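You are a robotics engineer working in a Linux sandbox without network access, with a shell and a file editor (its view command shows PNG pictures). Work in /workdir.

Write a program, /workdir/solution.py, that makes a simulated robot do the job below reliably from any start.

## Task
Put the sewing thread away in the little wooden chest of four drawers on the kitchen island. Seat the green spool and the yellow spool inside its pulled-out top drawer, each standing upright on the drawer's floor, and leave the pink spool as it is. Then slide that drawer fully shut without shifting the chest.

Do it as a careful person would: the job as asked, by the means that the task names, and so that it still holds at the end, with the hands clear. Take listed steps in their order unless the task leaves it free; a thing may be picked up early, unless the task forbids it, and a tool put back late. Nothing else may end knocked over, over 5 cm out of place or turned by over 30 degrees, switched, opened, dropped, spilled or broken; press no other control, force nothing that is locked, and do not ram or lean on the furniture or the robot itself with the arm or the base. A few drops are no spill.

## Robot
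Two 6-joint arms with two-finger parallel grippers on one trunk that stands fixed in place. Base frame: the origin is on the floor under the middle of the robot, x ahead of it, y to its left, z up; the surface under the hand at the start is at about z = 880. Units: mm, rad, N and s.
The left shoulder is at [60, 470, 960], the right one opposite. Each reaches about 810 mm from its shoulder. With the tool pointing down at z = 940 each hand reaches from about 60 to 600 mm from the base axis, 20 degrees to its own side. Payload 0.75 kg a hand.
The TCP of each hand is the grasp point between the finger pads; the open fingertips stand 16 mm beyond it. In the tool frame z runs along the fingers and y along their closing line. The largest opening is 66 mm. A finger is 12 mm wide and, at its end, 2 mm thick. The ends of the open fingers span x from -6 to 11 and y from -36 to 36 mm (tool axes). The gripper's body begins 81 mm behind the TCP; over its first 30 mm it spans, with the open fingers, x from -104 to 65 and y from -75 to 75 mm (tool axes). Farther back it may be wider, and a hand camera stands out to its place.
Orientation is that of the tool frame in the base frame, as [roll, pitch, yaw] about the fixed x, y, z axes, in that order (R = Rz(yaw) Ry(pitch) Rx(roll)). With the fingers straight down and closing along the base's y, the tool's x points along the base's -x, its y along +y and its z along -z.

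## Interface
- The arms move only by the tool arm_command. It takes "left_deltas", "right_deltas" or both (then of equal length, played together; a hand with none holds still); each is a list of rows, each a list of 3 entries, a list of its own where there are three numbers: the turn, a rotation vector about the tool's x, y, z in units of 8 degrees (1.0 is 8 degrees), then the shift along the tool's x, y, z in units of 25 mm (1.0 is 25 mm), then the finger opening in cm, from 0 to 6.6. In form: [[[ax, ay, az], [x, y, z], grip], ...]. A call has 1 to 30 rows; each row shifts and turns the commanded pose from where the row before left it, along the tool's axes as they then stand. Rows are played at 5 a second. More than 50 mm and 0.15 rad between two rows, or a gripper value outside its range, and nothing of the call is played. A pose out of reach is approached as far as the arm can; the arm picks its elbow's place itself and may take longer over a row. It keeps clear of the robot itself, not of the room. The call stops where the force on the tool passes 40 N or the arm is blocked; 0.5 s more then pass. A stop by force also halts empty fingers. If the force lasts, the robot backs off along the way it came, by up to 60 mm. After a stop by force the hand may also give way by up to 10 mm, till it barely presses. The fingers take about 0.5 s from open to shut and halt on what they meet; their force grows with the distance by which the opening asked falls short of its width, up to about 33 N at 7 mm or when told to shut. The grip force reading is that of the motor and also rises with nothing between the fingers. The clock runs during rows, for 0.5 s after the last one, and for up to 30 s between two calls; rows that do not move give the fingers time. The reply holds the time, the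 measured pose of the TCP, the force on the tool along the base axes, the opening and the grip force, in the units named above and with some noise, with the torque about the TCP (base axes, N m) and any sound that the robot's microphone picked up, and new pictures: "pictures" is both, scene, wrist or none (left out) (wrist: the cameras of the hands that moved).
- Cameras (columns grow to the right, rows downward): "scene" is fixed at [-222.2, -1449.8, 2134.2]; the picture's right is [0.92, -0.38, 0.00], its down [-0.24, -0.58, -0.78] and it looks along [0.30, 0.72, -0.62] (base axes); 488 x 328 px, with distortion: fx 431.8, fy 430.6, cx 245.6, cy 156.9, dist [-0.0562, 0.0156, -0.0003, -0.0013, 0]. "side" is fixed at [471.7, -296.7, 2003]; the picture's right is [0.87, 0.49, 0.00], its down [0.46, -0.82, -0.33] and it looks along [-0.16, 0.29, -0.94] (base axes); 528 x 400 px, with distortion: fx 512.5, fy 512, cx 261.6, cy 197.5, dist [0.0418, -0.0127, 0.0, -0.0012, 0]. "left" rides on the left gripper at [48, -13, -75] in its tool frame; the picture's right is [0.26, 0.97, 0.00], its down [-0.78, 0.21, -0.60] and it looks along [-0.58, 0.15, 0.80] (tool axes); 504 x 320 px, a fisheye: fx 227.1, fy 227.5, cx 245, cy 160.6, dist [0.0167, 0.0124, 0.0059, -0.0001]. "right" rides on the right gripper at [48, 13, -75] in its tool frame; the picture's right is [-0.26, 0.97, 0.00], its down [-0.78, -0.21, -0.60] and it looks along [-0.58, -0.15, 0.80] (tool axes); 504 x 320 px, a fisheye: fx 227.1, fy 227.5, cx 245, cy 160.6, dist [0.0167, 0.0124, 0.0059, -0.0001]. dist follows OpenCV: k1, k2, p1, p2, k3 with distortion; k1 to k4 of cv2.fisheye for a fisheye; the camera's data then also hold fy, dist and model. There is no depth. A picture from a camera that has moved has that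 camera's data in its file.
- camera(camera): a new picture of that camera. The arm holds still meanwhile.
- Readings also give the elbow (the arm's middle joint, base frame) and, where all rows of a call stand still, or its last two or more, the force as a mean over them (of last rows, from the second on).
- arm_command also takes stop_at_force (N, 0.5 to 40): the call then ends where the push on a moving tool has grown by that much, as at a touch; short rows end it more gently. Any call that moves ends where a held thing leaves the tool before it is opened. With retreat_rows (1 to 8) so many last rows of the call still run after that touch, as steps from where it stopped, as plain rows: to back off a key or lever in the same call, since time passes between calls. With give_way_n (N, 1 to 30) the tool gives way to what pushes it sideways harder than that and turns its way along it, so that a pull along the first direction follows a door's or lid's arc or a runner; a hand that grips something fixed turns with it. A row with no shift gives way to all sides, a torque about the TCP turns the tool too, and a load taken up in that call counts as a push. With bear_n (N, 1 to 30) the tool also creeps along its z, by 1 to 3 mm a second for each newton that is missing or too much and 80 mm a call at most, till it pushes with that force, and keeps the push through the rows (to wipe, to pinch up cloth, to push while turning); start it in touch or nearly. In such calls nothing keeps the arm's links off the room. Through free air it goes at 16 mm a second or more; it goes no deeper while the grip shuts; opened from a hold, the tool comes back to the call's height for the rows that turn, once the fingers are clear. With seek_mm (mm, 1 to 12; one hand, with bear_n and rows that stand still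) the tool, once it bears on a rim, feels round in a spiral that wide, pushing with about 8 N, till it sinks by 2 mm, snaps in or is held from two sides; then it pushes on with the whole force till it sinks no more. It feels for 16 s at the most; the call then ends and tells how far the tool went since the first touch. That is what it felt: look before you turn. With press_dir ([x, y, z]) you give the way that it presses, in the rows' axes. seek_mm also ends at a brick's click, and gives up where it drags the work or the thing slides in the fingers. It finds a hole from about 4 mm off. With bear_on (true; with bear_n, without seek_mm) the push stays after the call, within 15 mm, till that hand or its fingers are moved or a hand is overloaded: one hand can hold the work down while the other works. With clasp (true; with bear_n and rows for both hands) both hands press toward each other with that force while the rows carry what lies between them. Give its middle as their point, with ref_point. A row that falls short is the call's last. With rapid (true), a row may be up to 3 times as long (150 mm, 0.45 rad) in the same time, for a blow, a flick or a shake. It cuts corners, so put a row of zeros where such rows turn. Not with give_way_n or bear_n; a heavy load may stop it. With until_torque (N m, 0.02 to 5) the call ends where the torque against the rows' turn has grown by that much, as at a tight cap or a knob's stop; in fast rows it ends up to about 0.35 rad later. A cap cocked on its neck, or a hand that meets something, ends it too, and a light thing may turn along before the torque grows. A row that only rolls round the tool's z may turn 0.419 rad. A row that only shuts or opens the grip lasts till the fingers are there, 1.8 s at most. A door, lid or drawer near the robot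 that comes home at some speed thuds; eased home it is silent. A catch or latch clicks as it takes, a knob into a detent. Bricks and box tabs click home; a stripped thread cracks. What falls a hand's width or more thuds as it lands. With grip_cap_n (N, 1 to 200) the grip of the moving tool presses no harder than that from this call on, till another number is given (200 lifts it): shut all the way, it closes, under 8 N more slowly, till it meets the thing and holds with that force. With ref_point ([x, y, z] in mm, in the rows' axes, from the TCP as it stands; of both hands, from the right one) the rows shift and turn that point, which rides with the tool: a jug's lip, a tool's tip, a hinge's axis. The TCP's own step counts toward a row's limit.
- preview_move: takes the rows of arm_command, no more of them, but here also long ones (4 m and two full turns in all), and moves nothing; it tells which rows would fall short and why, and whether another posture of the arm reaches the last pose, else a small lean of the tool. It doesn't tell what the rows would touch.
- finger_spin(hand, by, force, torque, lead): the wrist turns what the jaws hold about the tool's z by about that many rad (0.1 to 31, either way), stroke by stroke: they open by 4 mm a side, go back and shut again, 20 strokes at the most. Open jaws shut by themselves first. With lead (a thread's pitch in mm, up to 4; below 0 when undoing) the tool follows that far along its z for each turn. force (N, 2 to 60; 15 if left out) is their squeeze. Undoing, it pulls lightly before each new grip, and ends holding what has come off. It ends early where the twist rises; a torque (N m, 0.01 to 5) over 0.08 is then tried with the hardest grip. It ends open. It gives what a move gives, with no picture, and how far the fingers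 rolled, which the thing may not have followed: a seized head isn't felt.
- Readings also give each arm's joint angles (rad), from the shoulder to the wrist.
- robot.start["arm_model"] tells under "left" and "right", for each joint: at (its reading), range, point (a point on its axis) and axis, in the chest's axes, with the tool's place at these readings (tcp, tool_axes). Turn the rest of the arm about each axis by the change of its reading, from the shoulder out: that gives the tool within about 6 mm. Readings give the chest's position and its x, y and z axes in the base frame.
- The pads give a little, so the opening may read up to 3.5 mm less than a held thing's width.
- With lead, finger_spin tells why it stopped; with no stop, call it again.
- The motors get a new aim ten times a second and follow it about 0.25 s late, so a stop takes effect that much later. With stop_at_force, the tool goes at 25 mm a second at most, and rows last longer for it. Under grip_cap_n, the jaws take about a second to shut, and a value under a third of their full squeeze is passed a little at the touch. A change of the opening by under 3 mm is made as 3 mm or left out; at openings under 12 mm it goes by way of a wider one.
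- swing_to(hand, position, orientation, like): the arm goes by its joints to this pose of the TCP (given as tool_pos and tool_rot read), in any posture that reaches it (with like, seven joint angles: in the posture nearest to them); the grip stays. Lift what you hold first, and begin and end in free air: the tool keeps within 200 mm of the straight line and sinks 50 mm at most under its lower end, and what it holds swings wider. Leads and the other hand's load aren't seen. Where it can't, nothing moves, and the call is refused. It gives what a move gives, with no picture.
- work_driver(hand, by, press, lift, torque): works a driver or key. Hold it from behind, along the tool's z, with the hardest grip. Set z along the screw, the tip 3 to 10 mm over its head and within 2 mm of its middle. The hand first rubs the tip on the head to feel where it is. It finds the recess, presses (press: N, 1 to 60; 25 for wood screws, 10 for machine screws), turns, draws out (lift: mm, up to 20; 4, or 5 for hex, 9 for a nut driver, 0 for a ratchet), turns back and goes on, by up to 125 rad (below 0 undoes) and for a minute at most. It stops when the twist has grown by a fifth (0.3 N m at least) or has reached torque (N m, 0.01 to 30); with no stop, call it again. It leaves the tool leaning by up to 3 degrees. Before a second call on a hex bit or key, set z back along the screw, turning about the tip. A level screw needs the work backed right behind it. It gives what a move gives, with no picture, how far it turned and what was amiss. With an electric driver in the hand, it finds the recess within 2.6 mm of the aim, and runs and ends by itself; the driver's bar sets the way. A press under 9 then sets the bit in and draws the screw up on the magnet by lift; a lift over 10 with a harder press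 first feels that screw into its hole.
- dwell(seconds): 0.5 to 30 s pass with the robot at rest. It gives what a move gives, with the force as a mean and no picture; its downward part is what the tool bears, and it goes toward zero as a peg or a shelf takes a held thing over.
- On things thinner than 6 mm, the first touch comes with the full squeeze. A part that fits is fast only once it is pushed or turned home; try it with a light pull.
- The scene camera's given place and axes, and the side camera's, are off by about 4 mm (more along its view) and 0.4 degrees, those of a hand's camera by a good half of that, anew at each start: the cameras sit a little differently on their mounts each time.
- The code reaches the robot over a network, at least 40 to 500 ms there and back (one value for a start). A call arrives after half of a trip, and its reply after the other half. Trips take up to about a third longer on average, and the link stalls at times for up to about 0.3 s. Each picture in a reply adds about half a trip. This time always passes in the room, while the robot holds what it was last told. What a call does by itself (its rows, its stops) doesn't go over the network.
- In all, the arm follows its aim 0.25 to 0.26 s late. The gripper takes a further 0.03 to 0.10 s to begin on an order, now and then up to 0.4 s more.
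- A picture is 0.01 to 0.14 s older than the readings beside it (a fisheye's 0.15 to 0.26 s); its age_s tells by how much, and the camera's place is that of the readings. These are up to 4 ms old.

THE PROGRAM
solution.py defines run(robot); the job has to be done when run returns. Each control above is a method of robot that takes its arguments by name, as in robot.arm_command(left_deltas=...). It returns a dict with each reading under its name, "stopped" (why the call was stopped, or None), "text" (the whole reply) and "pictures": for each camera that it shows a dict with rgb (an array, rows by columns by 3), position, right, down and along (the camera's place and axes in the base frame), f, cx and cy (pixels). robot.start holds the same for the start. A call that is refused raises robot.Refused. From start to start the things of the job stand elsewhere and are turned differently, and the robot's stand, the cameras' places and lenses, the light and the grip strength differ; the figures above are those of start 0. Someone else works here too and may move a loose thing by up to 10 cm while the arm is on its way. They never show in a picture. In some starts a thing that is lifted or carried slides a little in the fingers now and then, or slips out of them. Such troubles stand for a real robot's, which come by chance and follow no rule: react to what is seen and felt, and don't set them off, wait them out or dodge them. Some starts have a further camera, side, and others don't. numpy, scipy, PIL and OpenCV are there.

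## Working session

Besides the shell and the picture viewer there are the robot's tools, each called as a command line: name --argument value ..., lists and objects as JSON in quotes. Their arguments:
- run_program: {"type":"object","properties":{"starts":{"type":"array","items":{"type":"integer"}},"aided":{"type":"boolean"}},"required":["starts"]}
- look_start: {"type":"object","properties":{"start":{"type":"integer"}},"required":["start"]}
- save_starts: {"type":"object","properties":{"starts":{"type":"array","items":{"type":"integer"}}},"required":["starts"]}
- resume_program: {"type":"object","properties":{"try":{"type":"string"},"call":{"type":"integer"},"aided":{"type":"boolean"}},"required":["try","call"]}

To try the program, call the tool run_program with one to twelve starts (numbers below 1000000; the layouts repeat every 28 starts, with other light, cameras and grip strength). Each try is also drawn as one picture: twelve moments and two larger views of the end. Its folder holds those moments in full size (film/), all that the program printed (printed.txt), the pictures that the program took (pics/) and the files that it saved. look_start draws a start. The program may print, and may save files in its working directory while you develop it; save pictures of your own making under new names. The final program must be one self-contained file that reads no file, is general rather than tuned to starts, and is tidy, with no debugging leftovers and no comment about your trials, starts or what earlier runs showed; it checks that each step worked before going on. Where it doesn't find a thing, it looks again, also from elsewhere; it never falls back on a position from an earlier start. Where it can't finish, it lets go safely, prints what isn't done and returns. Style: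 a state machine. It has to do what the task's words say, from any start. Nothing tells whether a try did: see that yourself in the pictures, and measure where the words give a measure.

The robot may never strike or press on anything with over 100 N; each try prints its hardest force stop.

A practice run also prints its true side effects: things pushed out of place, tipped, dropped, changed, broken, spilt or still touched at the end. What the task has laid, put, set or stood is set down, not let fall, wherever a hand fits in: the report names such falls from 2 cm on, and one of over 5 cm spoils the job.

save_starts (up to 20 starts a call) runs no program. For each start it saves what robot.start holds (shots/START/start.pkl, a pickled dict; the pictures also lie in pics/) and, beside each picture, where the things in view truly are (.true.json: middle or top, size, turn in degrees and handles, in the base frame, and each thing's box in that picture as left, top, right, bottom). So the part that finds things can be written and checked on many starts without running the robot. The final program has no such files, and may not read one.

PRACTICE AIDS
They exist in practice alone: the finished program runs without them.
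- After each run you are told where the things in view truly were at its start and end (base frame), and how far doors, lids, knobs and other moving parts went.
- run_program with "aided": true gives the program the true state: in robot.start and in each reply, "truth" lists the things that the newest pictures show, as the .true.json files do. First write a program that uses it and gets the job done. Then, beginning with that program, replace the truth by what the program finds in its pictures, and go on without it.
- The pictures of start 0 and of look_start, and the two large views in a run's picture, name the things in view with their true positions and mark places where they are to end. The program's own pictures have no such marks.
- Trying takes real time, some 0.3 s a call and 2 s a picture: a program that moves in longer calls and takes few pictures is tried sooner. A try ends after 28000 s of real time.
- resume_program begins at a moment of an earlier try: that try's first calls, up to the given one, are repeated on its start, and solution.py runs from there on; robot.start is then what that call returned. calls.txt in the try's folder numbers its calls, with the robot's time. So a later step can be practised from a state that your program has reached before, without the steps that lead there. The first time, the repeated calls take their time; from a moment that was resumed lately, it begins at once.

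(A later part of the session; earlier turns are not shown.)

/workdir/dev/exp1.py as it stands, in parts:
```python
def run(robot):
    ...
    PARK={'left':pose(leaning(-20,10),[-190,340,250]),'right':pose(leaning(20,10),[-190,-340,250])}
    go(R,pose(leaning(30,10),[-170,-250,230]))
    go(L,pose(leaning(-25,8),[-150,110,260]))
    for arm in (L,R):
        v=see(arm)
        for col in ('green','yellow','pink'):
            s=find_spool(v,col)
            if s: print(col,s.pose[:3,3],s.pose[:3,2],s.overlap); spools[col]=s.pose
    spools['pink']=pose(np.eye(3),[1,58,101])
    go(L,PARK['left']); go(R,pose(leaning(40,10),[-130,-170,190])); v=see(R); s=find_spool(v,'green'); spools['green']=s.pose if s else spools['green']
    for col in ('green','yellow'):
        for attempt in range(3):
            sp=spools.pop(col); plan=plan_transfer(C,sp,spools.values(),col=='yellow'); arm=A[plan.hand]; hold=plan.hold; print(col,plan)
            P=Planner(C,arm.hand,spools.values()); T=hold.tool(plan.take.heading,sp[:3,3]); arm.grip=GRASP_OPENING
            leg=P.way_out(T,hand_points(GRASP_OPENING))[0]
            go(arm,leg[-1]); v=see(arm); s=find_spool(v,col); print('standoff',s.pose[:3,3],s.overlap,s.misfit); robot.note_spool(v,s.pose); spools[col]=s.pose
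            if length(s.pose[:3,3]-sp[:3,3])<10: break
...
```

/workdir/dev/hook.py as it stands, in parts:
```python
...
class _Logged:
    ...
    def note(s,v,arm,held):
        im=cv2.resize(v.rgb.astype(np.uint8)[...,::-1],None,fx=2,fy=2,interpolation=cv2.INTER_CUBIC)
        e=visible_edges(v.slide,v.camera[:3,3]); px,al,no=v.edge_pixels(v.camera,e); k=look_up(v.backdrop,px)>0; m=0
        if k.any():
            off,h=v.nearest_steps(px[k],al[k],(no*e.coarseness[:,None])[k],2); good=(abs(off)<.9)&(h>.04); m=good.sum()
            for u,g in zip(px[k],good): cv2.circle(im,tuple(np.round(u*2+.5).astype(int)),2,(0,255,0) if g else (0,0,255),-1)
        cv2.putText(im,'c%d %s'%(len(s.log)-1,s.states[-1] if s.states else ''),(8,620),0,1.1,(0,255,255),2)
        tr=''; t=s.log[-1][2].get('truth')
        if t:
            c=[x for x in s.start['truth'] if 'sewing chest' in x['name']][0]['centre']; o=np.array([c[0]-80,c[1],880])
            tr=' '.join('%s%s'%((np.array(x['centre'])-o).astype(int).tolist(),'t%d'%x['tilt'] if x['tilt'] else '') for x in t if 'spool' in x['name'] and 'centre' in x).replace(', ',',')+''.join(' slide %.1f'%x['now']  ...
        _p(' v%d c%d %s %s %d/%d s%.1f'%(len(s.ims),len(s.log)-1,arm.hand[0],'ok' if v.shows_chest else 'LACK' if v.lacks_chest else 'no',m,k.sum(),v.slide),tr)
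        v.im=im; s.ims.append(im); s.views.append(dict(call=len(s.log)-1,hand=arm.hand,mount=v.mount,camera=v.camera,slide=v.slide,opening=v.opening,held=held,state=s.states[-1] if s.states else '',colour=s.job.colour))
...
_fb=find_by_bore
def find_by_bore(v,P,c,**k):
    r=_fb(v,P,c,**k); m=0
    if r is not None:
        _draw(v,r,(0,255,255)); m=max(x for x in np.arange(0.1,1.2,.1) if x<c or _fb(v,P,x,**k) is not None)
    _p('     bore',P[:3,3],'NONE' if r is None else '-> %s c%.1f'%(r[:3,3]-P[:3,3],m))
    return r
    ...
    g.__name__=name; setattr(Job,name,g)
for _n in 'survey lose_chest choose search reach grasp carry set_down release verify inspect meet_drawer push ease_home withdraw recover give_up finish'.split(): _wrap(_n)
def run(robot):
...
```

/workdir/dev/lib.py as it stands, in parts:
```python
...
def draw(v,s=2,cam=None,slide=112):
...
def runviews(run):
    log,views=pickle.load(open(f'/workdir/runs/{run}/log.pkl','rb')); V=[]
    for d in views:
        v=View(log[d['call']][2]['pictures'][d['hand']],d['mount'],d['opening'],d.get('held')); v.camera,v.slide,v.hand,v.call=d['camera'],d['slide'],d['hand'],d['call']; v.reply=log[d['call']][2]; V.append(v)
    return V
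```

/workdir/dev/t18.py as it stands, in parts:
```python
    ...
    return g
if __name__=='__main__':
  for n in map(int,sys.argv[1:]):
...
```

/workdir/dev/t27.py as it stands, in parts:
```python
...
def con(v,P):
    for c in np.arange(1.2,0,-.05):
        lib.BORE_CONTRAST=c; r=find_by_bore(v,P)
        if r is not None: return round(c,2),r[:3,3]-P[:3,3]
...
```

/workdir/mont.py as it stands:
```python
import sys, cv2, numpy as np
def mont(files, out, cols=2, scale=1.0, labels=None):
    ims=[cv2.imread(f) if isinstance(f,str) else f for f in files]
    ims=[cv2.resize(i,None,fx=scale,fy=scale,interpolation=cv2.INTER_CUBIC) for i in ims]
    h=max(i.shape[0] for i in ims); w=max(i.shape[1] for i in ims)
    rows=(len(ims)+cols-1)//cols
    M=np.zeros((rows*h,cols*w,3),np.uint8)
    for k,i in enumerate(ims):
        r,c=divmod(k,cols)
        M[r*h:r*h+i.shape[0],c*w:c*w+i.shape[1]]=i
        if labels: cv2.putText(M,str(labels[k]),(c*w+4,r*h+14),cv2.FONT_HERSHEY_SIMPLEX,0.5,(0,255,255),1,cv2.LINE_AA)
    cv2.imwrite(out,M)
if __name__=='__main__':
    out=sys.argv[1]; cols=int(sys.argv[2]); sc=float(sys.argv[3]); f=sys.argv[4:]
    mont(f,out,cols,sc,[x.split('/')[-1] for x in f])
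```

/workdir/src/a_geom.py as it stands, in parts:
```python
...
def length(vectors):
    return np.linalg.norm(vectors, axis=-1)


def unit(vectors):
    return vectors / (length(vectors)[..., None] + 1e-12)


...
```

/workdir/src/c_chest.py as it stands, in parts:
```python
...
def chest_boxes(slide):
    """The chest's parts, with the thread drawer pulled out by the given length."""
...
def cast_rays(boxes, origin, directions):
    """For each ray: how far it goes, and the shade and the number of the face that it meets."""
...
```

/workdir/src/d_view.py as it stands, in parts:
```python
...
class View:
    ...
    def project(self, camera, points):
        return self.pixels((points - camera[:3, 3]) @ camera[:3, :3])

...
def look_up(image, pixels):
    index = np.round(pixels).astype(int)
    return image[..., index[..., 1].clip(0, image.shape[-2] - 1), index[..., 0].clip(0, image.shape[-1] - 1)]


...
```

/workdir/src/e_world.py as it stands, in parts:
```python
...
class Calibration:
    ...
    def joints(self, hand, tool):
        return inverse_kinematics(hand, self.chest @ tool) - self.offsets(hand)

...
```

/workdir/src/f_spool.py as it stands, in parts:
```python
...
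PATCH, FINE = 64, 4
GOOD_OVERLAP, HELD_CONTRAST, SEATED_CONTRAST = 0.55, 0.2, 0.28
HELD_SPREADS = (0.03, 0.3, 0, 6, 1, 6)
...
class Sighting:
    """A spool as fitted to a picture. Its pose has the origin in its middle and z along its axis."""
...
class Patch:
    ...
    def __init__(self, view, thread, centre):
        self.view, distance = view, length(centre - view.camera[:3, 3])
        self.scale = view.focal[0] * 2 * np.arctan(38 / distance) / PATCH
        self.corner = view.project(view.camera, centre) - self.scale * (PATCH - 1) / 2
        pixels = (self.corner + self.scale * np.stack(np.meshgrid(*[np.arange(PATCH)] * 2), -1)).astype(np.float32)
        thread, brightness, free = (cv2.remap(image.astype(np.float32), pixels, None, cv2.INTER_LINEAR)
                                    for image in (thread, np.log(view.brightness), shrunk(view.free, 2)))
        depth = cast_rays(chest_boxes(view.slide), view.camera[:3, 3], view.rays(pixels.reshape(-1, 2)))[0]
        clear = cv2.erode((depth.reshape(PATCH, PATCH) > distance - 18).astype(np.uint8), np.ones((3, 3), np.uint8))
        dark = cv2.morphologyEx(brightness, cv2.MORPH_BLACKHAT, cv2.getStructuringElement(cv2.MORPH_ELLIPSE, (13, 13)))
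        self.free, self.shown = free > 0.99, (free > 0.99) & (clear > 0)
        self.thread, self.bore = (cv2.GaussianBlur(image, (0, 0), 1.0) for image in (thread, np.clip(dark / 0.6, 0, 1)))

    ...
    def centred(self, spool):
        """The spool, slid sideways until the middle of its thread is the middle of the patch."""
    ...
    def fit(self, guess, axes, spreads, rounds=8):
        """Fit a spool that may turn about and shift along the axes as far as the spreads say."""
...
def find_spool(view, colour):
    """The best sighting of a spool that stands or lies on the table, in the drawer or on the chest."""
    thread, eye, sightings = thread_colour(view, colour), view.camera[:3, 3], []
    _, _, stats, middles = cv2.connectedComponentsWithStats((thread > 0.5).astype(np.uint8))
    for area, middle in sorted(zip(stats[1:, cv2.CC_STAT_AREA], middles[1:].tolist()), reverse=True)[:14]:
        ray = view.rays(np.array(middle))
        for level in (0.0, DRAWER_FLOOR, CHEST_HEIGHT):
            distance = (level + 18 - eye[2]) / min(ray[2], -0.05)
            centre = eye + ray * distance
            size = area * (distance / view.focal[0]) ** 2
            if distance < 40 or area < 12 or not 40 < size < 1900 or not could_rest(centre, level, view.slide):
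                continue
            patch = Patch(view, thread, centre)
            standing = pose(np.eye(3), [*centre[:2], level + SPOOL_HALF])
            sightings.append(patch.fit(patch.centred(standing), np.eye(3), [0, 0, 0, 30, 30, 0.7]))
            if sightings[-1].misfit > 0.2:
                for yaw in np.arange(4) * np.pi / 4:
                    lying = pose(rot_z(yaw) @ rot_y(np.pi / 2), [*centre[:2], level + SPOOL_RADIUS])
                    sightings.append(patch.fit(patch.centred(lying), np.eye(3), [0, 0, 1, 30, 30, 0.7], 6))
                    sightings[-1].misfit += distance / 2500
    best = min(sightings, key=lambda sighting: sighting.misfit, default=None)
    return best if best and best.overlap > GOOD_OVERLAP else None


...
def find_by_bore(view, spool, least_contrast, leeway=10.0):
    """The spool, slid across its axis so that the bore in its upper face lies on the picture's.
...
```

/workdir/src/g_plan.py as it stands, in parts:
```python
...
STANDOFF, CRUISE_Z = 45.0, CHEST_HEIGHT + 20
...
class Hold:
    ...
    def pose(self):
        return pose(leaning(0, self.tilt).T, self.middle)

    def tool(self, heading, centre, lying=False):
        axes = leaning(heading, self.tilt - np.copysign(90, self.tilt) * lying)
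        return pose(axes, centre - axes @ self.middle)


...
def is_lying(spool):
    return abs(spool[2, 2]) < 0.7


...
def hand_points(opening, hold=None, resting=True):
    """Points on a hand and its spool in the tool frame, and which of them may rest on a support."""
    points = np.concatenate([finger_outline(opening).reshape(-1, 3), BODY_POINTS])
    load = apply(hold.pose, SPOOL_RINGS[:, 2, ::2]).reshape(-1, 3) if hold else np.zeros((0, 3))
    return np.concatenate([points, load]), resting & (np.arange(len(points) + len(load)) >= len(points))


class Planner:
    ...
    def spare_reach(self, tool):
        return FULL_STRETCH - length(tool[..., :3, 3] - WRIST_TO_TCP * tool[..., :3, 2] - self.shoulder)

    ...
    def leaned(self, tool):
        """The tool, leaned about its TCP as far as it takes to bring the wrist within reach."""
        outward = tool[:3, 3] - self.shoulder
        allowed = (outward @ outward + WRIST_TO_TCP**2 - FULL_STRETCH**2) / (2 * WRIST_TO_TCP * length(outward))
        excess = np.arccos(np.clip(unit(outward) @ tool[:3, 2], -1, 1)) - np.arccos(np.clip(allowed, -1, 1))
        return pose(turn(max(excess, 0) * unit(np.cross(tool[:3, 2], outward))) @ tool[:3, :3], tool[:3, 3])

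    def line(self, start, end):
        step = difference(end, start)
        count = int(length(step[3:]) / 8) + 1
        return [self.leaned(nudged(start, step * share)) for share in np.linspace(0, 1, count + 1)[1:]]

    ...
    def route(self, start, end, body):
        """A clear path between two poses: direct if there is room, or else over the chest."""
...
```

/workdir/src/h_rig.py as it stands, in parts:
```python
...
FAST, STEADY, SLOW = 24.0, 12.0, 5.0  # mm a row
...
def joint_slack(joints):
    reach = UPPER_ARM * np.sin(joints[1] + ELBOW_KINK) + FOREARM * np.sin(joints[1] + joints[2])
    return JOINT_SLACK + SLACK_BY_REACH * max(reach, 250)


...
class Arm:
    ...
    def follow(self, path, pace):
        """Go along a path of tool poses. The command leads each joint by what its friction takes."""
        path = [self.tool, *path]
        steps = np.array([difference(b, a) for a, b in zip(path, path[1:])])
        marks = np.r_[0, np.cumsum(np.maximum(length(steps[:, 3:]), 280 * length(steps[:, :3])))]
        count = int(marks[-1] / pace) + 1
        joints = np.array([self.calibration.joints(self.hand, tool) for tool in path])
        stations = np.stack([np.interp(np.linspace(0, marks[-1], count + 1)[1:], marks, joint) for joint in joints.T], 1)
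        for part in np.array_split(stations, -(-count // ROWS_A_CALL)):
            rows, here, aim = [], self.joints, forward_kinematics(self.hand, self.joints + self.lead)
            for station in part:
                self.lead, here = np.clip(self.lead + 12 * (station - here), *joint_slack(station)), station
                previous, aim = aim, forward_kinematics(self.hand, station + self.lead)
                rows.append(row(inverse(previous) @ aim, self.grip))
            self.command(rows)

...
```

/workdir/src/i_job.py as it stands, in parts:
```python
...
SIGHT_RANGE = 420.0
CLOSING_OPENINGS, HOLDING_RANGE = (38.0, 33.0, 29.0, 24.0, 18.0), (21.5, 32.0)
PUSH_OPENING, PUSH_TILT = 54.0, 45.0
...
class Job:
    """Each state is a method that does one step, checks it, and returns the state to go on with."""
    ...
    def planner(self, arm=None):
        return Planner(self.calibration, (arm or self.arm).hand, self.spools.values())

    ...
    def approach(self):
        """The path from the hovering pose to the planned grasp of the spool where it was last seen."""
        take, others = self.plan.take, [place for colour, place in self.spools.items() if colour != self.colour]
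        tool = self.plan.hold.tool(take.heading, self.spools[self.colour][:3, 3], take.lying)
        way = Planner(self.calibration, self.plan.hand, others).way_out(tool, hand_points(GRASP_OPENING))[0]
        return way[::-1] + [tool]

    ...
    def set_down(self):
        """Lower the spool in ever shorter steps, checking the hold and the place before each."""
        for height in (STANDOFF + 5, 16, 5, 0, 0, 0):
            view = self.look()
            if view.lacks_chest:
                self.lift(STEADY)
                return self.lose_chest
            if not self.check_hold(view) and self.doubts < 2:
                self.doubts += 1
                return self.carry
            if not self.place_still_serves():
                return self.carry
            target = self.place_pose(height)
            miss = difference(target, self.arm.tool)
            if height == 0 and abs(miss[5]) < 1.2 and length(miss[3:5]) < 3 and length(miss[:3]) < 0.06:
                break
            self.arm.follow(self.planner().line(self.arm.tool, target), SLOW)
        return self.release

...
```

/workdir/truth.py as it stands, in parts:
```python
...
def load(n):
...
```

View /workdir/v/m.png

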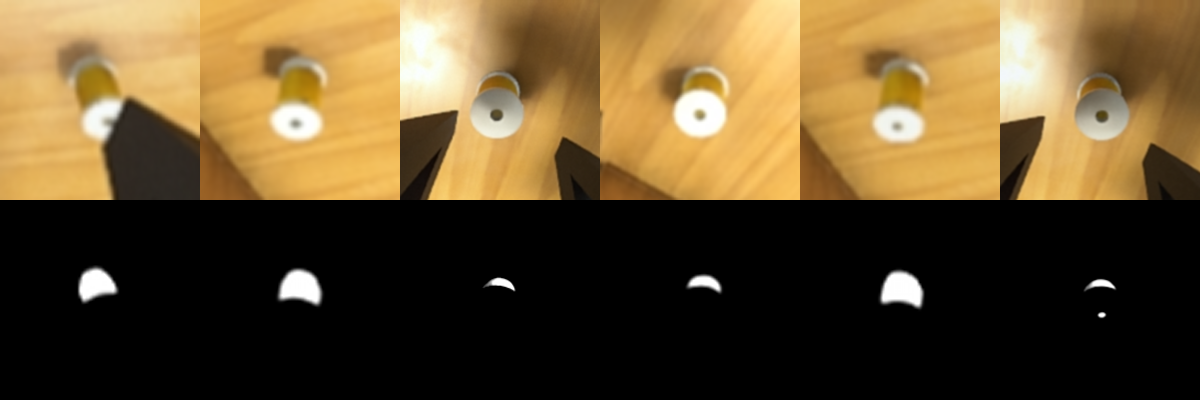

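```bash
cd /workdir/dev && cat > replay.py <<'EOF'
from lib import *
class End(Exception): pass
class Replay:
    class Refused(Exception): pass
    def __init__(s,run,upto):
        s.log,_=pickle.load(open(f'/workdir/runs/{run}/log.pkl','rb')); s.start=s.log[0][2]; s.i=0; s.upto=upto
    def __getattr__(s,name):
        def call(**kw):
            s.i+=1
            if s.i>s.upto: s.kw=kw; raise End
            assert s.log[s.i][0]==name,(s.i,name)
            return s.log[s.i][2]
        return call
def replay(run,upto):
    R=Replay(run,upto); J=Job(R)
    try: J.run()
    except End: pass
    return R,J
EOF
cat > t29.py <<'EOF'
from replay import *
R,J=replay('010_start5',13)
for k,v in R.kw.items():
    if 'deltas' in k:
        print(k,J.plan)
        for r in v: print(np.array(r[0])*np.radians(8),np.array(r[1])*25)
a=J.arms['left']; print(a.joints,a.lead,a.tool[:3,3])
P=J.planner(a); path=P.route(a.tool,P.leaned(J.approach()[0]),hand_points(44,None,False))
for t in [a.tool]+path[:8]: print(t[:3,3],J.calibration.joints('left',t),P.spare_reach(t))
EOF
python3 t29.py
```

```text
left_deltas Plan(hand='right', hold=Hold(tilt=30, middle=array([ 9.  ,  0.  , 17.53])), take=Place(heading=40, centre=array([-115.3 , -180.46,   21.38]), lying=np.False_, room=np.float64(12.0), worth=np.float64(11.818247203091182)), staging=None, worth=np.float64(8.06159080448426))
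[0.   0.03 0.01] [-2.32 -0.85 -0.71]
[ 0.01 -0.07  0.  ] [-22.5   -1.5  -46.24]
[ 0.   -0.05  0.  ] [-13.3   -0.22 -20.19]
[ 0.   -0.05  0.  ] [-12.95  -0.19 -19.51]
[-0.01  0.01 -0.02] [  1.99  11.04 -12.37]
[-0.02  0.02 -0.03] [  4.49  16.9  -15.39]
[-0.02  0.02 -0.03] [  5.63  16.65 -15.26]
[-0.02  0.02 -0.03] [  6.78  16.39 -15.04]
[-0.02  0.02 -0.03] [  7.91  16.14 -14.74]
[-0.02  0.02 -0.03] [  9.02  15.88 -14.36]
[-0.02  0.02 -0.03] [ 10.12  15.62 -13.89]
[-0.01  0.02 -0.03] [ 11.19  15.36 -13.35]
[-0.01  0.02 -0.03] [ 12.23  15.1  -12.72]
[-0.01  0.02 -0.03] [ 13.23  14.83 -12.01]
[-0.01  0.02 -0.03] [ 14.19  14.56 -11.22]
[-0.01  0.02 -0.03] [ 15.1   14.28 -10.36]
[-0.01  0.02 -0.03] [15.96 14.   -9.43]
[-0.01  0.02 -0.03] [16.76 13.71 -8.43]
[-0.01  0.02 -0.03] [17.5  13.41 -7.36]
[-0.01  0.02 -0.03] [18.17 13.1  -6.23]
[-0.01  0.02 -0.03] [18.77 12.78 -5.05]
[-0.01  0.02 -0.03] [19.3  12.45 -3.8 ]
[-0.01  0.02 -0.03] [19.74 12.11 -2.51]
[-0.01  0.02 -0.03] [20.09 11.75 -1.18]
[-0.01  0.02 -0.03] [20.46 11.38 -0.1 ]
[-0.01  0.02 -0.03] [20.67 10.99  1.25]
[-1.12  0.83  0.69 -0.    1.12 -0.09] [ 0.   -0.01  0.01 -0.    0.   -0.  ] [-129.08 -126.48   78.57]
[-129.08 -126.48   78.57] [-1.12  0.83  0.69 -0.    1.12 -0.09] 9.667791850717549
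[-129.08 -126.48   86.07] [-1.12  0.83  0.66 -0.    1.15 -0.09] 7.438733693228528
[-129.08 -126.48   93.57] [-1.12  0.84  0.62 -0.    1.18 -0.09] 5.123173519234001
[-129.08 -126.48  101.07] [-1.12  0.85  0.58 -0.    1.21 -0.08] 2.7221207755566184
[-129.08 -126.48  108.57] [-1.12  0.86  0.54 -0.    1.24 -0.08] 0.23660566240937442
[-129.08 -126.48  116.07] [-1.12  0.85  0.53 -0.    1.25 -0.08] 1.1368683772161603e-13
[-129.08 -126.48  123.57] [-1.12  0.84  0.53 -0.    1.24 -0.08] 0.0
[-129.08 -126.48  131.18] [-1.12  0.83  0.53 -0.    1.24 -0.08] 1.1368683772161603e-13
[-129.08 -126.48  138.79] [-1.12  0.82  0.53 -0.    1.24 -0.08] 1.1368683772161603e-13
```

```bash
cd /workdir && for r in 0 1 2; do echo "#### $r"; sed -n '/== reach/,/== meet/p' runs/010_start$r/trace.txt | grep -v -e '== choose' -e pink | sed 's/\[1,58,101\]//; s/   */ /g' | cut -c1-110 | awk '/== set_down|== release|== verify|== insp|== search/{p=1} /== reach|== grasp|== carry|== meet/{p=0} p||/plan|place/'; done
```

```text
#### 0
 plan right tilt 20 h70 room 12.0 None worth 9.4
 place h 50 [-48. 57.9 101. ] room 8.9 spare 48
== set_down green c21
 v7 c22 r ok 159/209 s111.8 [-52,62,183]t2 [-44,267,21] 
 held [-51.2 60.7 183.1] t1 in tool [ 6.2 0. 14.7] 19 0.83 0.17 op 23.5
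 move c23 r [-47. 59. 167.] err [ 1. -0.3 -1. ] 0.3
 v8 c24 r ok 184/231 s112.0 [-48,60,149]t1 [-44,267,21] 
 held [-47.1 58. 149.1] t0 in tool [ 6. 0.1 14.9] 19 0.95 0.05 op 23.5
 move c25 r [-47. 59. 133.] err [ 0.7 -0.2 2.7] 0.2
 v9 c26 r ok 148/239 s112.2 [-49,59,119]t1 [-44,267,21] 
 bore [-47.3 58.2 119.5] -> [ 0.1 -0.1 -0. ] c0.5
 move c27 r [-47. 59. 122.] err [-0.8 0.4 -1.9] 0.1
 v10 c28 r ok 123/193 s112.1 [-51,59,104]t1 [-44,267,21] 
 bore [-49.8 58.7 104.5] -> [ 0.1 -0.1 0. ] c0.5
 move c29 r [-47. 59. 117.] err [-0.1 -0.4 2.1] 0.5
 v11 c30 r ok 121/189 s112.4 [-49,58,102]t1 [-44,267,21] 
 bore [-47. 57.8 102.5] -> [ 0.1 -0.1 0. ] c0.5
 move c31 r [-47. 59. 117.] err [1.1 0.5 1.1] 0.4
 v12 c32 r ok 116/187 s112.6 [-48,59,102]t1 [-44,267,21] 
 bore [-46.5 58.7 101.8] -> [ 0. -0.2 -0. ] c0.5
== release green c32
 move c34 r [-46. 59. 162.] err [-0.2 -0.6 -1.7] 0.1
== verify green c34
 v13 c36 r ok 194/276 s112.7 [-49,59,101] [-44,267,21] 
 bore [-47. 58.7 101. ] -> [-0.5 -0.1 0. ] c1.0
 plan left tilt 5 h-40 room 12.0 None worth 7.9
 place h 0 [-85.6 49.9 101. ] room 7.9 spare 13
== set_down yellow c48
 v17 c49 l ok 162/202 s112.4 [-49,59,101] [-88,48,186]t10 
 held [-87.2 47.1 187.1] t11 in tool [ 2.3 0.3 13.8] 0 0.93 0.09 op 22.8
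 move c50 l [-83. 50. 165.] err [ 0.5 1.6 -0.5] 0.3
 v18 c51 l ok 120/159 s112.5 [-49,59,101] [-85,52,149]t5 
 held [-84.7 50.7 149.7] t5 in tool [ 2.5 0.3 13.2] 0 0.93 0.08 op 22.8
 move c52 l [-83. 50. 130.] err [ 1. -2.5 1. ] 0.6
 v19 c53 l ok 99/132 s112.5 [-49,59,101] [-86,48,117]t1 
 bore [-84.9 47.1 117.3] -> [ 0. -0.5 0. ] c0.5
 move c54 l [-83. 50. 119.] err [-0.3 0.2 0.1] 0.2
 v20 c55 l ok 108/150 s112.4 [-49,59,101] [-86,51,106]t1 
 bore [-86. 50.8 105.9] -> [ 0.1 -0.5 -0. ] c0.5
 move c56 l [-83. 50. 114.] err [-0. 0.5 0.9] 0.2
 v21 c57 l ok 110/148 s112.4 [-49,59,101] [-86,51,102]t1 
 bore [-85.8 50.6 102.1] -> [ 0.1 -0.5 0. ] c0.5
== release yellow c57
 move c59 l [-83. 51. 163.] err [ 1.6 -2.1 -2.5] 0.3
== verify yellow c59
 v22 c61 l ok 143/199 s112.5 [-49,59,101] [-87,51,101] 
 bore [-46.7 58.7 101. ] -> [-1.1 0.3 0. ] c0.9
 bore [-85.7 51.4 101. ] -> [-0.1 -0.5 0. ] c0.6
== inspect yellow c61
 move c62 l [-60. 110. 200.] err [-0.2 1.1 -2.5] 0.5
 v23 c64 l ok 345/431 s112.4 [-49,59,101] [-87,51,101] 
 bore [-46.7 58.7 101. ] -> [-1.2 0. 0. ] c0.7
 bore [-85.7 51.4 101. ] -> [-0.3 -0.4 0. ] c0.4
#### 1
 plan right tilt 10 h40 room 12.0 None worth 11.8
 plan right tilt 10 h40 room 12.0 None worth 11.8
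 place h 60 [-52.2 49.9 101. ] room 11.9 spare 17
== set_down green c26
 v8 c27 r ok 200/269 s113.4 [-62,53,190]t5 [-30,163,21] 
 held [-61.6 51.7 191.5] t6 in tool [ 7. 0. 18.2] 9 0.92 0.10 op 24.6
 move c28 r [-50. 53. 170.] err [ 1.3 -1.3 -4.4] 0.6
 v9 c29 r ok 202/279 s113.3 [-51,50,145]t1 [-30,163,21] 
 held [-51.3 49. 147.3] t2 in tool [ 7.2 0.2 17.4] 9 0.94 0.08 op 24.6
 move c30 r [-50. 54. 135.] err [-0.4 1.8 2.1] 0.6
 v10 c31 r ok 170/241 s113.4 [-53,53,117] [-30,163,21] 
 bore [-52.8 51.8 119.4] -> [-0.3 -0.4 -0. ] c0.6
 move c32 r [-50. 54. 124.] err [ 1.1 -0.5 -0.5] 0.2
 v11 c33 r ok 153/217 s113.5 [-51,50,104]t1 [-30,163,21] 
 bore [-51.2 49.3 105.5] -> [-0.3 -0.3 -0. ] c0.6
 move c34 r [-50. 54. 119.] err [-0.6 0.3 3.5] 0.3
 v12 c35 r ok 147/212 s113.5 [-53,51,103]t1 [-30,163,21] 
 bore [-52.9 50.1 104.7] -> [-0.2 -0.3 -0. ] c0.6
 move c36 r [-50. 54. 119.] err [-0.7 0.3 2.5] 0.7
 v13 c37 r ok 148/214 s113.6 [-52,51,102]t1 [-30,163,21] 
 bore [-52.7 50.3 103.6] -> [-0.3 -0.4 -0. ] c0.6
 move c38 r [-50. 54. 119.] err [1.3 0.2 2.6] 0.3
== release green c38
 move c40 r [-48. 54. 159.] err [1.2 1. 1.2] 0.6
== verify green c40
 v14 c42 r ok 211/289 s113.6 [-51,51,101] [-30,163,21] 
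 bore [-50.5 50. 101. ] -> [0.3 0.7 0. ] c0.7
 plan left tilt 10 h-110 room 11.6 None worth 6.6
== search yellow c45
 move c46 l [-150. 110. 260.] err [0. 1. 1.1] 0.5
 v16 c48 l ok 321/401 s113.5 [-51,51,101] [-22,244,21] 
 yellow [-23.6 243.4 21.4] 0.63 0.37
 plan left tilt 10 h-40 room 12.0 None worth 6.7
 place h 0 [-86.5 49.9 101. ] room 7.9 spare 14
== set_down yellow c60
 v20 c61 l ok 168/215 s113.5 [-51,51,101] [-83,45,186]t6 
 held [-84.2 45.7 186. ] t8 in tool [ 3.8 0.1 15.8] 7 0.94 0.07 op 23.2
 move c62 l [-85. 50. 167.] err [ 0.7 0.9 -1.9] 0.5
 v21 c63 l ok 162/206 s113.4 [-51,51,101] [-84,50,149]t2 
 held [-85.2 50. 149.9] t2 in tool [ 3.8 0.1 15.4] 6 0.95 0.06 op 23.2
 move c64 l [-84. 50. 133.] err [-0. -0.7 3.9] 0.6
 v22 c65 l ok 132/172 s113.4 [-51,51,101] [-85,49,120]t3 
 bore [-86. 49. 121.2] -> [ 0.3 -0.5 0. ] c0.5
 move c66 l [-84. 50. 122.] err [ 0.3 0. -1.9] 0.2
 v23 c67 l ok 123/158 s113.4 [-51,51,101] [-86,50,102]t4 
 bore [-86.3 49.8 104.1] -> [ 0.3 -0.5 -0. ] c0.4
 move c68 l [-84. 50. 117.] err [-0. 0.3 2.4] 0.2
 v24 c69 l ok 130/159 s113.3 [-51,51,101] [-86,51,102]t3 
 bore [-86.6 50.2 103.6] -> [ 0.3 -0.5 -0. ] c0.4
 move c70 l [-84. 50. 117.] err [-0.3 -0.4 2.5] 0.6
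 v25 c71 l ok 124/159 s113.3 [-51,51,101] [-86,50,102]t3 
 bore [-86.7 49.4 103.6] -> [ 0.4 -0.5 0. ] c0.4
 move c72 l [-84. 50. 117.] err [-0.3 -0.4 2.3] 0.5
== release yellow c72
 move c74 l [-85. 49. 164.] err [ 1.9 -1. -5. ] 0.6
== verify yellow c74
 v26 c76 l ok 176/230 s113.3 [-51,51,101] [-87,50,101] 
 bore [-50.2 50. 101. ] -> [-0.2 1. 0. ] c0.9
 bore [-86.6 49.5 101. ] -> [ 0.3 -0. 0. ] c0.5
== inspect yellow c76
 move c77 l [-60. 110. 200.] err [-0.7 2. -5.6] 1.1
 v27 c79 l ok 384/445 s113.2 [-51,51,101] [-87,50,101] 
 bore [-50.2 50. 101. ] -> [-0.2 0.7 0. ] c0.6
 bore [-86.6 49.5 101. ] NONE
 yellow [-85.2 49.4 100.9] 0.74 0.27
#### 2
 plan right tilt 15 h50 room 12.0 (-100, -100) worth 5.3
 plan left tilt 30 h-20 room 12.0 None worth 8.5
 plan left tilt 30 h-10 room 12.0 None worth 8.3
 place h -70 [-49. 33.9 101. ] room 11.1 spare 101
== set_down green c28
 v9 c29 l ok 84/120 s112.0 [-49,36,183]t3 [-39,138,21] 
 held [-47.4 36.9 183.3] t0 in tool [ 8.9 -0. 18.3] 27 0.96 0.04 op 25.2
 move c30 l [-49. 34. 171.] err [-0.7 0.9 1.4] 0.2
 v10 c31 l ok 142/184 s111.9 [-51,34,152]t4 [-39,138,21] 
 held [-49.8 35.1 152.6] t0 in tool [ 8.8 -0.1 18.2] 27 0.96 0.04 op 25.2
 move c32 l [-49. 34. 137.] err [-0. -1.1 2.3] 0.5
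 v11 c33 l ok 185/260 s112.1 [-50,32,118]t3 [-39,138,21] 
 bore [-49.2 33. 119.8] -> [-0.3 0.2 -0. ] c0.4
 move c34 l [-49. 34. 126.] err [ 0.5 0.1 -0.8] 0.2
 v12 c35 l ok 199/277 s112.1 [-50,33,104]t4 [-39,138,21] 
 bore [-48.8 34. 105.3] -> [-0.3 0.1 0. ] c0.3
 move c36 l [-49. 34. 121.] err [ 0.3 -0.1 2.3] 0.2
 v13 c37 l ok 191/276 s112.1 [-49,33,102]t4 [-39,138,21] 
 bore [-48.8 33.9 103.2] -> [-0.4 0.2 -0. ] c0.4
 move c38 l [-49. 34. 121.] err [ 0.5 -0.4 2.1] 0.5
 v14 c39 l ok 210/274 s112.1 [-49,32,102]t4 [-39,138,21] 
 bore [-48.5 33.4 103.1] -> [-0.3 0.2 -0. ] c0.3
 move c40 l [-49. 34. 121.] err [ 0.4 -0.4 2.1] 0.6
== release green c40
 move c42 l [-50. 36. 162.] err [ 0.5 0.2 -2. ] 0.3
== verify green c42
 v15 c44 l ok 247/321 s112.2 [-50,33,101] [-39,138,21] 
 bore [-50.1 35.5 101. ] -> [ 1.5 -2.1 0. ] c0.7
 plan left tilt 15 h-90 room 12.0 None worth 7.0
 plan left tilt 20 h-80 room 12.0 None worth 5.5
 place h -90 [-64.7 65.9 101. ] room 7.6 spare 84
== set_down yellow c57
 v20 c58 l ok 156/235 s111.8 [-50,33,101] [-67,64,188]t4 
 held [-65.4 64.8 187.5] t1 in tool [ 5.2 -0.1 16.4] 15 0.95 0.05 op 23.8
 move c59 l [-65. 65. 168.] err [-0.1 -0.3 -2.9] 0.4
 v21 c60 l ok 165/241 s111.8 [-50,33,101] [-67,66,148]t5 
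 held [-65.2 65.8 148.7] t0 in tool [ 5.4 -0.1 15.7] 15 0.93 0.07 op 23.8
 move c61 l [-65. 65. 134.] err [-0.4 0.2 5.3] 0.1
 v22 c62 l ok 157/233 s111.8 [-50,33,101] [-67,66,121]t5 
 bore [-65.7 66.2 122.8] -> [-0.1 0. 0. ] c0.6
 move c63 l [-65. 65. 123.] err [ 0.5 -0.4 -2. ] 0.2
 v23 c64 l ok 149/231 s111.7 [-50,33,101] [-66,65,102]t5 
 bore [-64.9 65.5 104.4] -> [-0.1 -0. 0. ] c0.6
 move c65 l [-65. 65. 118.] err [-0. -0.2 3. ] 0.6
 v24 c66 l ok 140/231 s111.6 [-50,33,101] [-66,65,102]t5 
 bore [-64.9 65.6 104. ] -> [-0.1 0. -0. ] c0.6
 move c67 l [-65. 65. 118.] err [-0.3 -0.1 3. ] 0.5
 v25 c68 l ok 147/230 s111.6 [-50,33,101] [-66,66,102]t4 
 bore [-65.1 65.6 104. ] -> [-0.1 0. -0. ] c0.6
 move c69 l [-65. 65. 118.] err [-0.2 -0.6 2.9] 0.4
== release yellow c69
 move c71 l [-64. 65. 158.] err [-0.1 -0.3 -2. ] 0.2
== verify yellow c71
 v26 c73 l ok 273/345 s111.6 [-50,33,101] [-65,67,101] 
 bore [-49.5 35.5 101. ] -> [ 0.8 -2.1 0. ] c0.6
 bore [-64. 66.6 101. ] -> [-0.2 0.4 0. ] c0.7
== inspect yellow c73
 move c74 l [-60. 110. 200.] err [ 1.1 1.3 -3.6] 0.4
 v27 c76 l ok 326/438 s111.5 [-50,33,101] [-65,67,101] 
 bore [-49.4 35.5 101. ] -> [ 0.6 -2.5 0. ] c0.5
 bore [-63.9 66.6 101. ] -> [-0.4 0.3 0. ] c0.4
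```

```bash
cd /workdir && python3 - <<'EOF'
p='src/f_spool.py'; s=open(p).read()
s=s.replace('''            sightings.append(patch.fit(patch.centred(standing), np.eye(3), [0, 0, 0, 30, 30, 0.7]))
            if sightings[-1].misfit > 0.2:
''','''            fit = patch.fit(patch.centred(standing), np.eye(3), [0, 0, 0, 30, 30, 0.7])
            credit = BORE_CREDIT * (find_by_bore(view, fit.pose, BORE_CONTRAST, 4.0) is not None)
            sightings.append(Sighting(fit.pose, fit.overlap + credit, fit.misfit - credit))
            if sightings[-1].misfit > 0.2:
''')
s=s.replace('GOOD_OVERLAP, HELD_CONTRAST, SEATED_CONTRAST = 0.55, 0.2, 0.28','GOOD_OVERLAP, BORE_CREDIT, BORE_CONTRAST, SEATED_CONTRAST = 0.55, 0.25, 0.2, 0.28')
open(p,'w').write(s)
p='src/i_job.py'; s=open(p).read()
s=s.replace('HELD_CONTRAST','BORE_CONTRAST').replace('(21.5, 32.0)','(20.0, 32.0)')
s=s.replace('''            if height == 0 and abs(miss[5]) < 1.2 and length(miss[3:5]) < 3 and length(miss[:3]) < 0.06:
                break
            self.arm.follow(self.planner().line(self.arm.tool, target), SLOW)
''','''            landed = miss[5] > -1.2 or miss[5] > -4 and self.arm.tool[2, 3] > level - 1
            if height == 0 and landed and length(miss[3:5]) < 4 and length(miss[:3]) < 0.08:
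                break
            level = self.arm.tool[2, 3]
            self.arm.follow(self.planner().line(self.arm.tool, target), SLOW)
''')
s=s.replace('''        for height in (STANDOFF + 5, 16, 5, 0, 0, 0):
''','''        level = np.inf
        for height in (STANDOFF + 5, 16, 5, 0, 0, 0):
''')
open(p,'w').write(s)
p='src/h_rig.py'; s=open(p).read()
s=s.replace('''                self.lead, here = np.clip(self.lead + 12 * (station - here), *joint_slack(station)), station
''','''                change = np.clip(12 * (station - here), -0.35 / pace, 0.35 / pace)
                self.lead, here = np.clip(self.lead + change, *joint_slack(station)), station
''')
open(p,'w').write(s)
p='dev/hook.py'; s=open(p).read()
s=s.replace('''def find_by_bore(v,P,c,**k):
    r=_fb(v,P,c,**k); m=0''','''def find_by_bore(v,P,c,*a,**k):
    r=_fb(v,P,c,*a,**k); m=0
    if a: return r''')
open(p,'w').write(s)
EOF
cat > dev/reg.py <<'EOF'
# finder against the truth on the views of aided runs
from lib import *
import os
from multiprocessing import Pool
def spools_of(log,call):
    c=[x for x in log[0][2]['truth'] if 'sewing chest' in x['name']][0]['centre']; o=np.array([c[0]-80,c[1],880])
    return [(np.array(x['centre'])-o,x['tilt']) for x in log[call][2].get('truth',[]) if 'spool' in x['name'] and 'centre' in x]
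def one(run):
    V=runviews(run); log,D=pickle.load(open(f'/workdir/runs/{run}/log.pkl','rb')); out=[]
    if 'truth' not in log[0][2]: return []
    for i,v in enumerate(V):
        if D[i]['state'] in('meet_drawer','push','ease_home','withdraw'): continue
        S=spools_of(log,v.call)
        if len(S)<3: continue
        for (c,t),col in zip(S,('green','yellow','pink')):
            if D[i]['held'] is not None and D[i]['colour']==col: continue
            if col=='pink': continue
            eye=v.camera[:3,3]; d=length(c-eye); pts=c+np.array([[0,0,0],[0,0,21],[0,0,-10]])
            vis=(look_up(v.backdrop,v.project(v.camera,pts))>0).all() and (cast_rays(chest_boxes(v.slide),eye,unit(pts-eye))[0]>d-25).all() and d<330
            s=find_spool(v,col)
            if s and length(s.pose[:3,3]-eye)>SIGHT_RANGE: s=None
            e=length(s.pose[:3,3]-c) if s else None
            k='ok' if s and e<9 and is_lying(s.pose)==(t>45) else 'WRONG' if s else 'MISS' if vis else 'hidden'
            out.append((k,run,i,D[i]['state'],col,c.round().tolist(),round(d),None if not s else (s.pose[:3,3].round().tolist(),bool(is_lying(s.pose)),round(s.overlap,2),round(s.misfit,2))))
    return out
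if __name__=='__main__':
    runs=[r for r in sorted(os.listdir('/workdir/runs')) if any(r.startswith(a) for a in sys.argv[1:]) and os.path.exists(f'/workdir/runs/{r}/log.pkl')]
    with Pool(2) as p: R=sum(p.map(one,runs),[])
    print(Counter((r[0],r[4]) for r in R))
    for r in R:
        if r[0] in('WRONG','MISS'): print(*[str(x).replace('np.float64','').replace('np.float32','') for x in r])
EOF
cd dev && time python3 reg.py 009 010
```

```text
Counter({('hidden', 'green'): 93, ('ok', 'yellow'): 78, ('hidden', 'yellow'): 60, ('ok', 'green'): 41, ('MISS', 'yellow'): 3, ('WRONG', 'yellow'): 1, ('WRONG', 'green'): 1})
MISS 009_start11 23 verify yellow [-95.0, 49.0, 101.0] 140 None
WRONG 010_start0 1 survey yellow [-44.0, 267.0, 21.0] 289 ([-35.0, 267.0, 21.0], False, (0.97), (0.04))
MISS 010_start0 22 verify yellow [-87.0, 51.0, 101.0] 136 None
MISS 010_start1 26 verify yellow [-87.0, 50.0, 101.0] 142 None
WRONG 010_start2 4 reach green [-65.0, -108.0, 21.0] 155 ([-56.0, -119.0, 21.0], False, (1.15), (-0.13))
real	0m22.527s
user	0m29.072s
sys	0m1.387s
```

```bash
cd /workdir && sed -n '1,/== carry/p' runs/010_start2/trace.txt | sed 's/\[1,58,101\]//; s/   */ /g' | cut -c1-110; sed -n '1,9p' runs/010_start0/trace.txt;  for r in 0 1 2; do sed -n '/== meet/,$p' runs/010_start$r/trace.txt | grep -v '==' | sed 's/\[[-0-9,]*\] //g; s/   */ /g' | cut -c1-110; done
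```

```text
== survey c0
 move c1 r [-190. -340. 250.] err [ 0.6 1.3 -3.2] 1.1
 move c2 l [-150. 110. 260.] err [ 0.7 -0.9 -0.2] 0.3
 v0 c3 l ok 406/491 s110.9 [-16,-156,21] [-39,138,21] 
 yellow [-39.8 137.7 21.4] 0.62 0.39
 pink [ 2. 57.8 101. ] 0.83 0.19
 move c4 l [-130. 290. 210.] err [ 0.2 1.5 -2.2] 1.1
 v1 c5 l ok 137/144 s111.5 [-16,-156,21] [-39,138,21] 
 yellow [-43.3 137.4 21.5] 0.59 0.41
 move c6 l [-190. 340. 250.] err [-1.8 0.3 -0.7] 0.3
 move c7 r [-150. -270. 220.] err [-0.7 -1.3 1. ] 0.5
 v2 c8 r ok 201/285 s111.3 [-16,-156,21] [-39,138,21] 
 green [ -9.5 -155.8 21.5] 0.90 0.11
 move c9 r [-130. -170. 190.] err [-1.1 0.9 1.1] 0.1
 v3 c10 r ok 335/492 s111.0 [-16,-156,21] [-39,138,21] 
 green [ -13.6 -157.5 21.5] 0.90 0.12
 pink [ -0.7 56. 101. ] 0.84 0.17
== choose c10
== reach green c10
 move c11 r [ -13. -156. 86.] err [ 0.8 1.9 -0.1] 0.2
 v4 c12 r ok 69/117 s111.0 [-65,-108,21] [-39,138,21] 
 green [ -56. -118.7 21.5] 0.90 0.12
 plan right tilt 15 h50 room 12.0 (-100, -100) worth 5.3
== choose green c12
== reach green c12
 move c13 r [-190. -340. 250.] err [ 1.1 0.1 -4.2] 0.7
 move c14 l [ -57. -118. 86.] err [ 1.7 -0.6 -6.3] 1.3
 v5 c15 l ok 68/112 s112.0 [-65,-108,21] [-39,138,21] 
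 green [ -62.6 -108.1 21.5] 0.93 0.08
 plan left tilt 30 h-20 room 12.0 None worth 8.5
== choose green c15
== reach green c15
 move c16 l [ -64. -108. 86.] err [1.5 1.1 1.3] 0.4
 v6 c17 l ok 76/135 s112.0 [-65,-108,21] [-39,138,21] 
 green [ -61.4 -108.6 21.5] 0.93 0.08
 plan left tilt 30 h-10 room 12.0 None worth 8.3
== grasp green c17
 move c18 l [ -62. -108. 56.] err [-0.2 -0.2 2.7] 0.6
 move c19 l [ -62. -108. 41.] err [0.8 1.2 0.2] 0.1
 move c20 l [ -62. -108. 41.] err [ 0.3 -0.4 1.4] 0.4
 move c21 l [ -62. -108. 41.] err [-0.5 -0.1 -3.8] 0.3
 v7 c22 l ok 57/79 s112.1 [-65,-108,21] [-39,138,21] 
 green [ -63.7 -108.4 21.3] 0.92 0.08
 move c23 l [ -65. -108. 41.] err [ 0.2 -0.1 -0.2] 0.1
 v8 c25 l ok 59/72 s112.0 [-65,-108,22] [-39,138,21] 
 held [ -63.3 -108.7 21.1] t3 in tool [ 8.6 0. 18.4] 27 0.97 0.04 op 25.2
== carry green c25
== survey  c0
       move c1 r [-190. -340.  250.] err [ 0.2  1.9 -4.3] 1.2
       move c2 l [-150.  110.  260.] err [ 0.  -0.4  0. ] 0.2
 v0 c3 l ok 304/363 s113.4 [66,-153,21] [-44,267,21] [1,58,101]
     yellow [-44.4 268.5  21.4]  0.64 0.38
     pink [  2.3  57.8 101. ]  0.79 0.22
       move c4 l [-130.  290.  210.] err [ 0.5 -0.3 -0.2] 0.2
 v1 c5 l ok 167/232 s113.1 [66,-153,21] [-44,267,21] [1,58,101]
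     yellow [-34.5 267.   21.4]  0.72 0.29
 move c65 l [-162. 50. 109.] err [-0.1 -1.1 1.7] 0.7
 v24 c66 l ok 106/156 s112.7 [1,58,101]
 move c67 r [-100. -140. 150.] err [ 0.1 -1.7 -1.5] 0.6
 v25 c68 r ok 266/398 s112.7 [1,58,101]
 move c69 l [-99. 50. 109.] err [-3.8 -3.4 0.3] 0.8
 v26 c70 r ok 190/399 s80.0 slide 79.3
 move c71 l [-69. 50. 109.] err [ 0.8 -0.1 -0.1] 0.0
 v27 c72 r ok 209/472 s45.5 slide 45.0
 move c73 l [-44. 50. 109.] err [ 0.8 -0.2 -0.3] 0.3
 v28 c74 r ok 186/465 s20.6 slide 20.7
 v29 c76 r ok 230/438 s5.3 slide 5.7
 v30 c78 r ok 250/439 s1.2 slide 1.6
 v31 c80 r ok 268/472 s-0.2 slide -0.0
 v32 c82 r ok 335/464 s-0.1 slide 0.0
 move c83 l [-190. 340. 250.] err [-4.3 7.3 9.9] 1.9
 move c84 r [-190. -340. 250.] err [-0. -0.7 -1.1] 0.5
 move c80 l [-162. 50. 109.] err [-1. -0.3 1.8] 0.4
 v28 c81 l ok 99/158 s113.3 [1,58,101]
 move c82 r [-100. -140. 150.] err [ 2.3 -2.2 1. ] 0.6
 v29 c83 r ok 268/403 s113.3 [1,58,101]
 move c84 l [-99. 50. 109.] err [-3.7 -2.9 -0.6] 0.3
 v30 c85 r ok 216/402 s80.0 slide 78.3
 move c86 l [-69. 50. 109.] err [ 0.7 -1.1 0.1] 0.5
 v31 c87 r ok 247/473 s44.1 slide 44.2
 move c88 l [-44. 50. 109.] err [-0.2 0.4 0.6] 0.3
 v32 c89 r ok 230/466 s20.3 slide 20.3
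 v33 c91 r ok 238/436 s4.9 slide 5.2
 v34 c93 r ok 263/439 s1.8 slide 2.6
 v35 c95 r ok 264/437 s0.1 slide -0.0
 v36 c97 r ok 322/456 s-0.1 slide 0.0
 move c98 l [-190. 340. 250.] err [-4.9 7.5 9.8] 1.7
 move c99 r [-190. -340. 250.] err [-1. -0.5 -3.4] 0.4
 move c77 l [-161. 50. 109.] err [-1.7 -1.9 2.4] 0.8
 v28 c78 l ok 100/157 s111.6 [1,58,101]
 move c79 r [-100. -140. 150.] err [-0.7 -2.3 1.4] 0.7
 v29 c80 r ok 269/401 s111.6 [1,58,101]
 move c81 l [-99. 50. 109.] err [-0.3 -1.7 -0.1] 0.1
 v30 c82 r ok 223/398 s80.0 slide 76.4
 move c83 l [-69. 50. 109.] err [-0.1 0.5 -0.3] 0.4
 v31 c84 r ok 273/471 s47.5 slide 46.4
 move c85 l [-44. 50. 109.] err [-0.1 -0.5 -0.7] 0.3
 v32 c86 r ok 201/470 s21.9 slide 21.7
 v33 c88 r ok 211/431 s4.9 slide 4.5
 v34 c90 r ok 239/430 s1.2 slide 1.3
 v35 c92 r ok 242/430 s0.1 slide -0.0
 v36 c94 r ok 308/451 s-0.1 slide 0.0
 move c95 l [-190. 340. 250.] err [-7.1 7.1 4.2] 1.7
 move c96 r [-190. -340. 250.] err [ 2.4 0.1 -3.1] 0.6
```

```bash
cd /workdir && python3 mont.py v/m.png 2 0.7 runs/010_start2/fit30.jpg runs/010_start2/fit32.jpg runs/010_start2/fit04.jpg runs/010_start0/fit01.jpg
```

```text
(no output)
```

View /workdir/v/m.png

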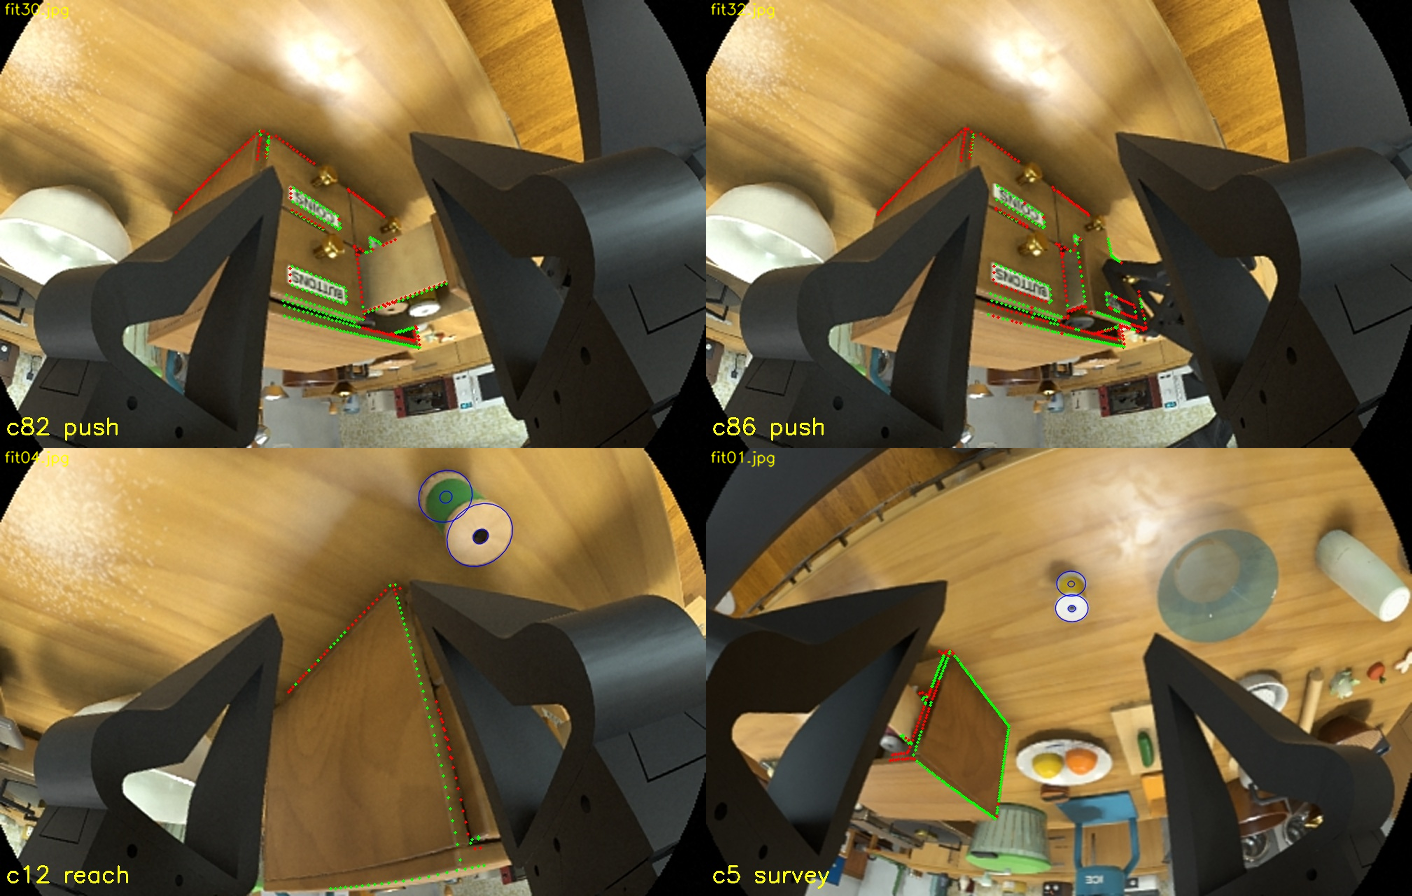

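```bash
cd /workdir/dev && cat > zoomfit.py <<'EOF'
from lib import *
# run view x0 y0 x1 y1 scale
run,i=sys.argv[1],int(sys.argv[2]); x0,y0,x1,y1,s=map(int,sys.argv[3:8])
v=runviews(run)[i]; v.rgb=np.clip((v.rgb/255)**.8*255,0,255)
a=draw(v,s,slide=v.slide)[y0*s:y1*s,x0*s:x1*s]
cv2.imwrite('../v/m.png',a)
EOF
python3 zoomfit.py 010_start2 32 110 80 340 270 5
```

```text
(no output)
```

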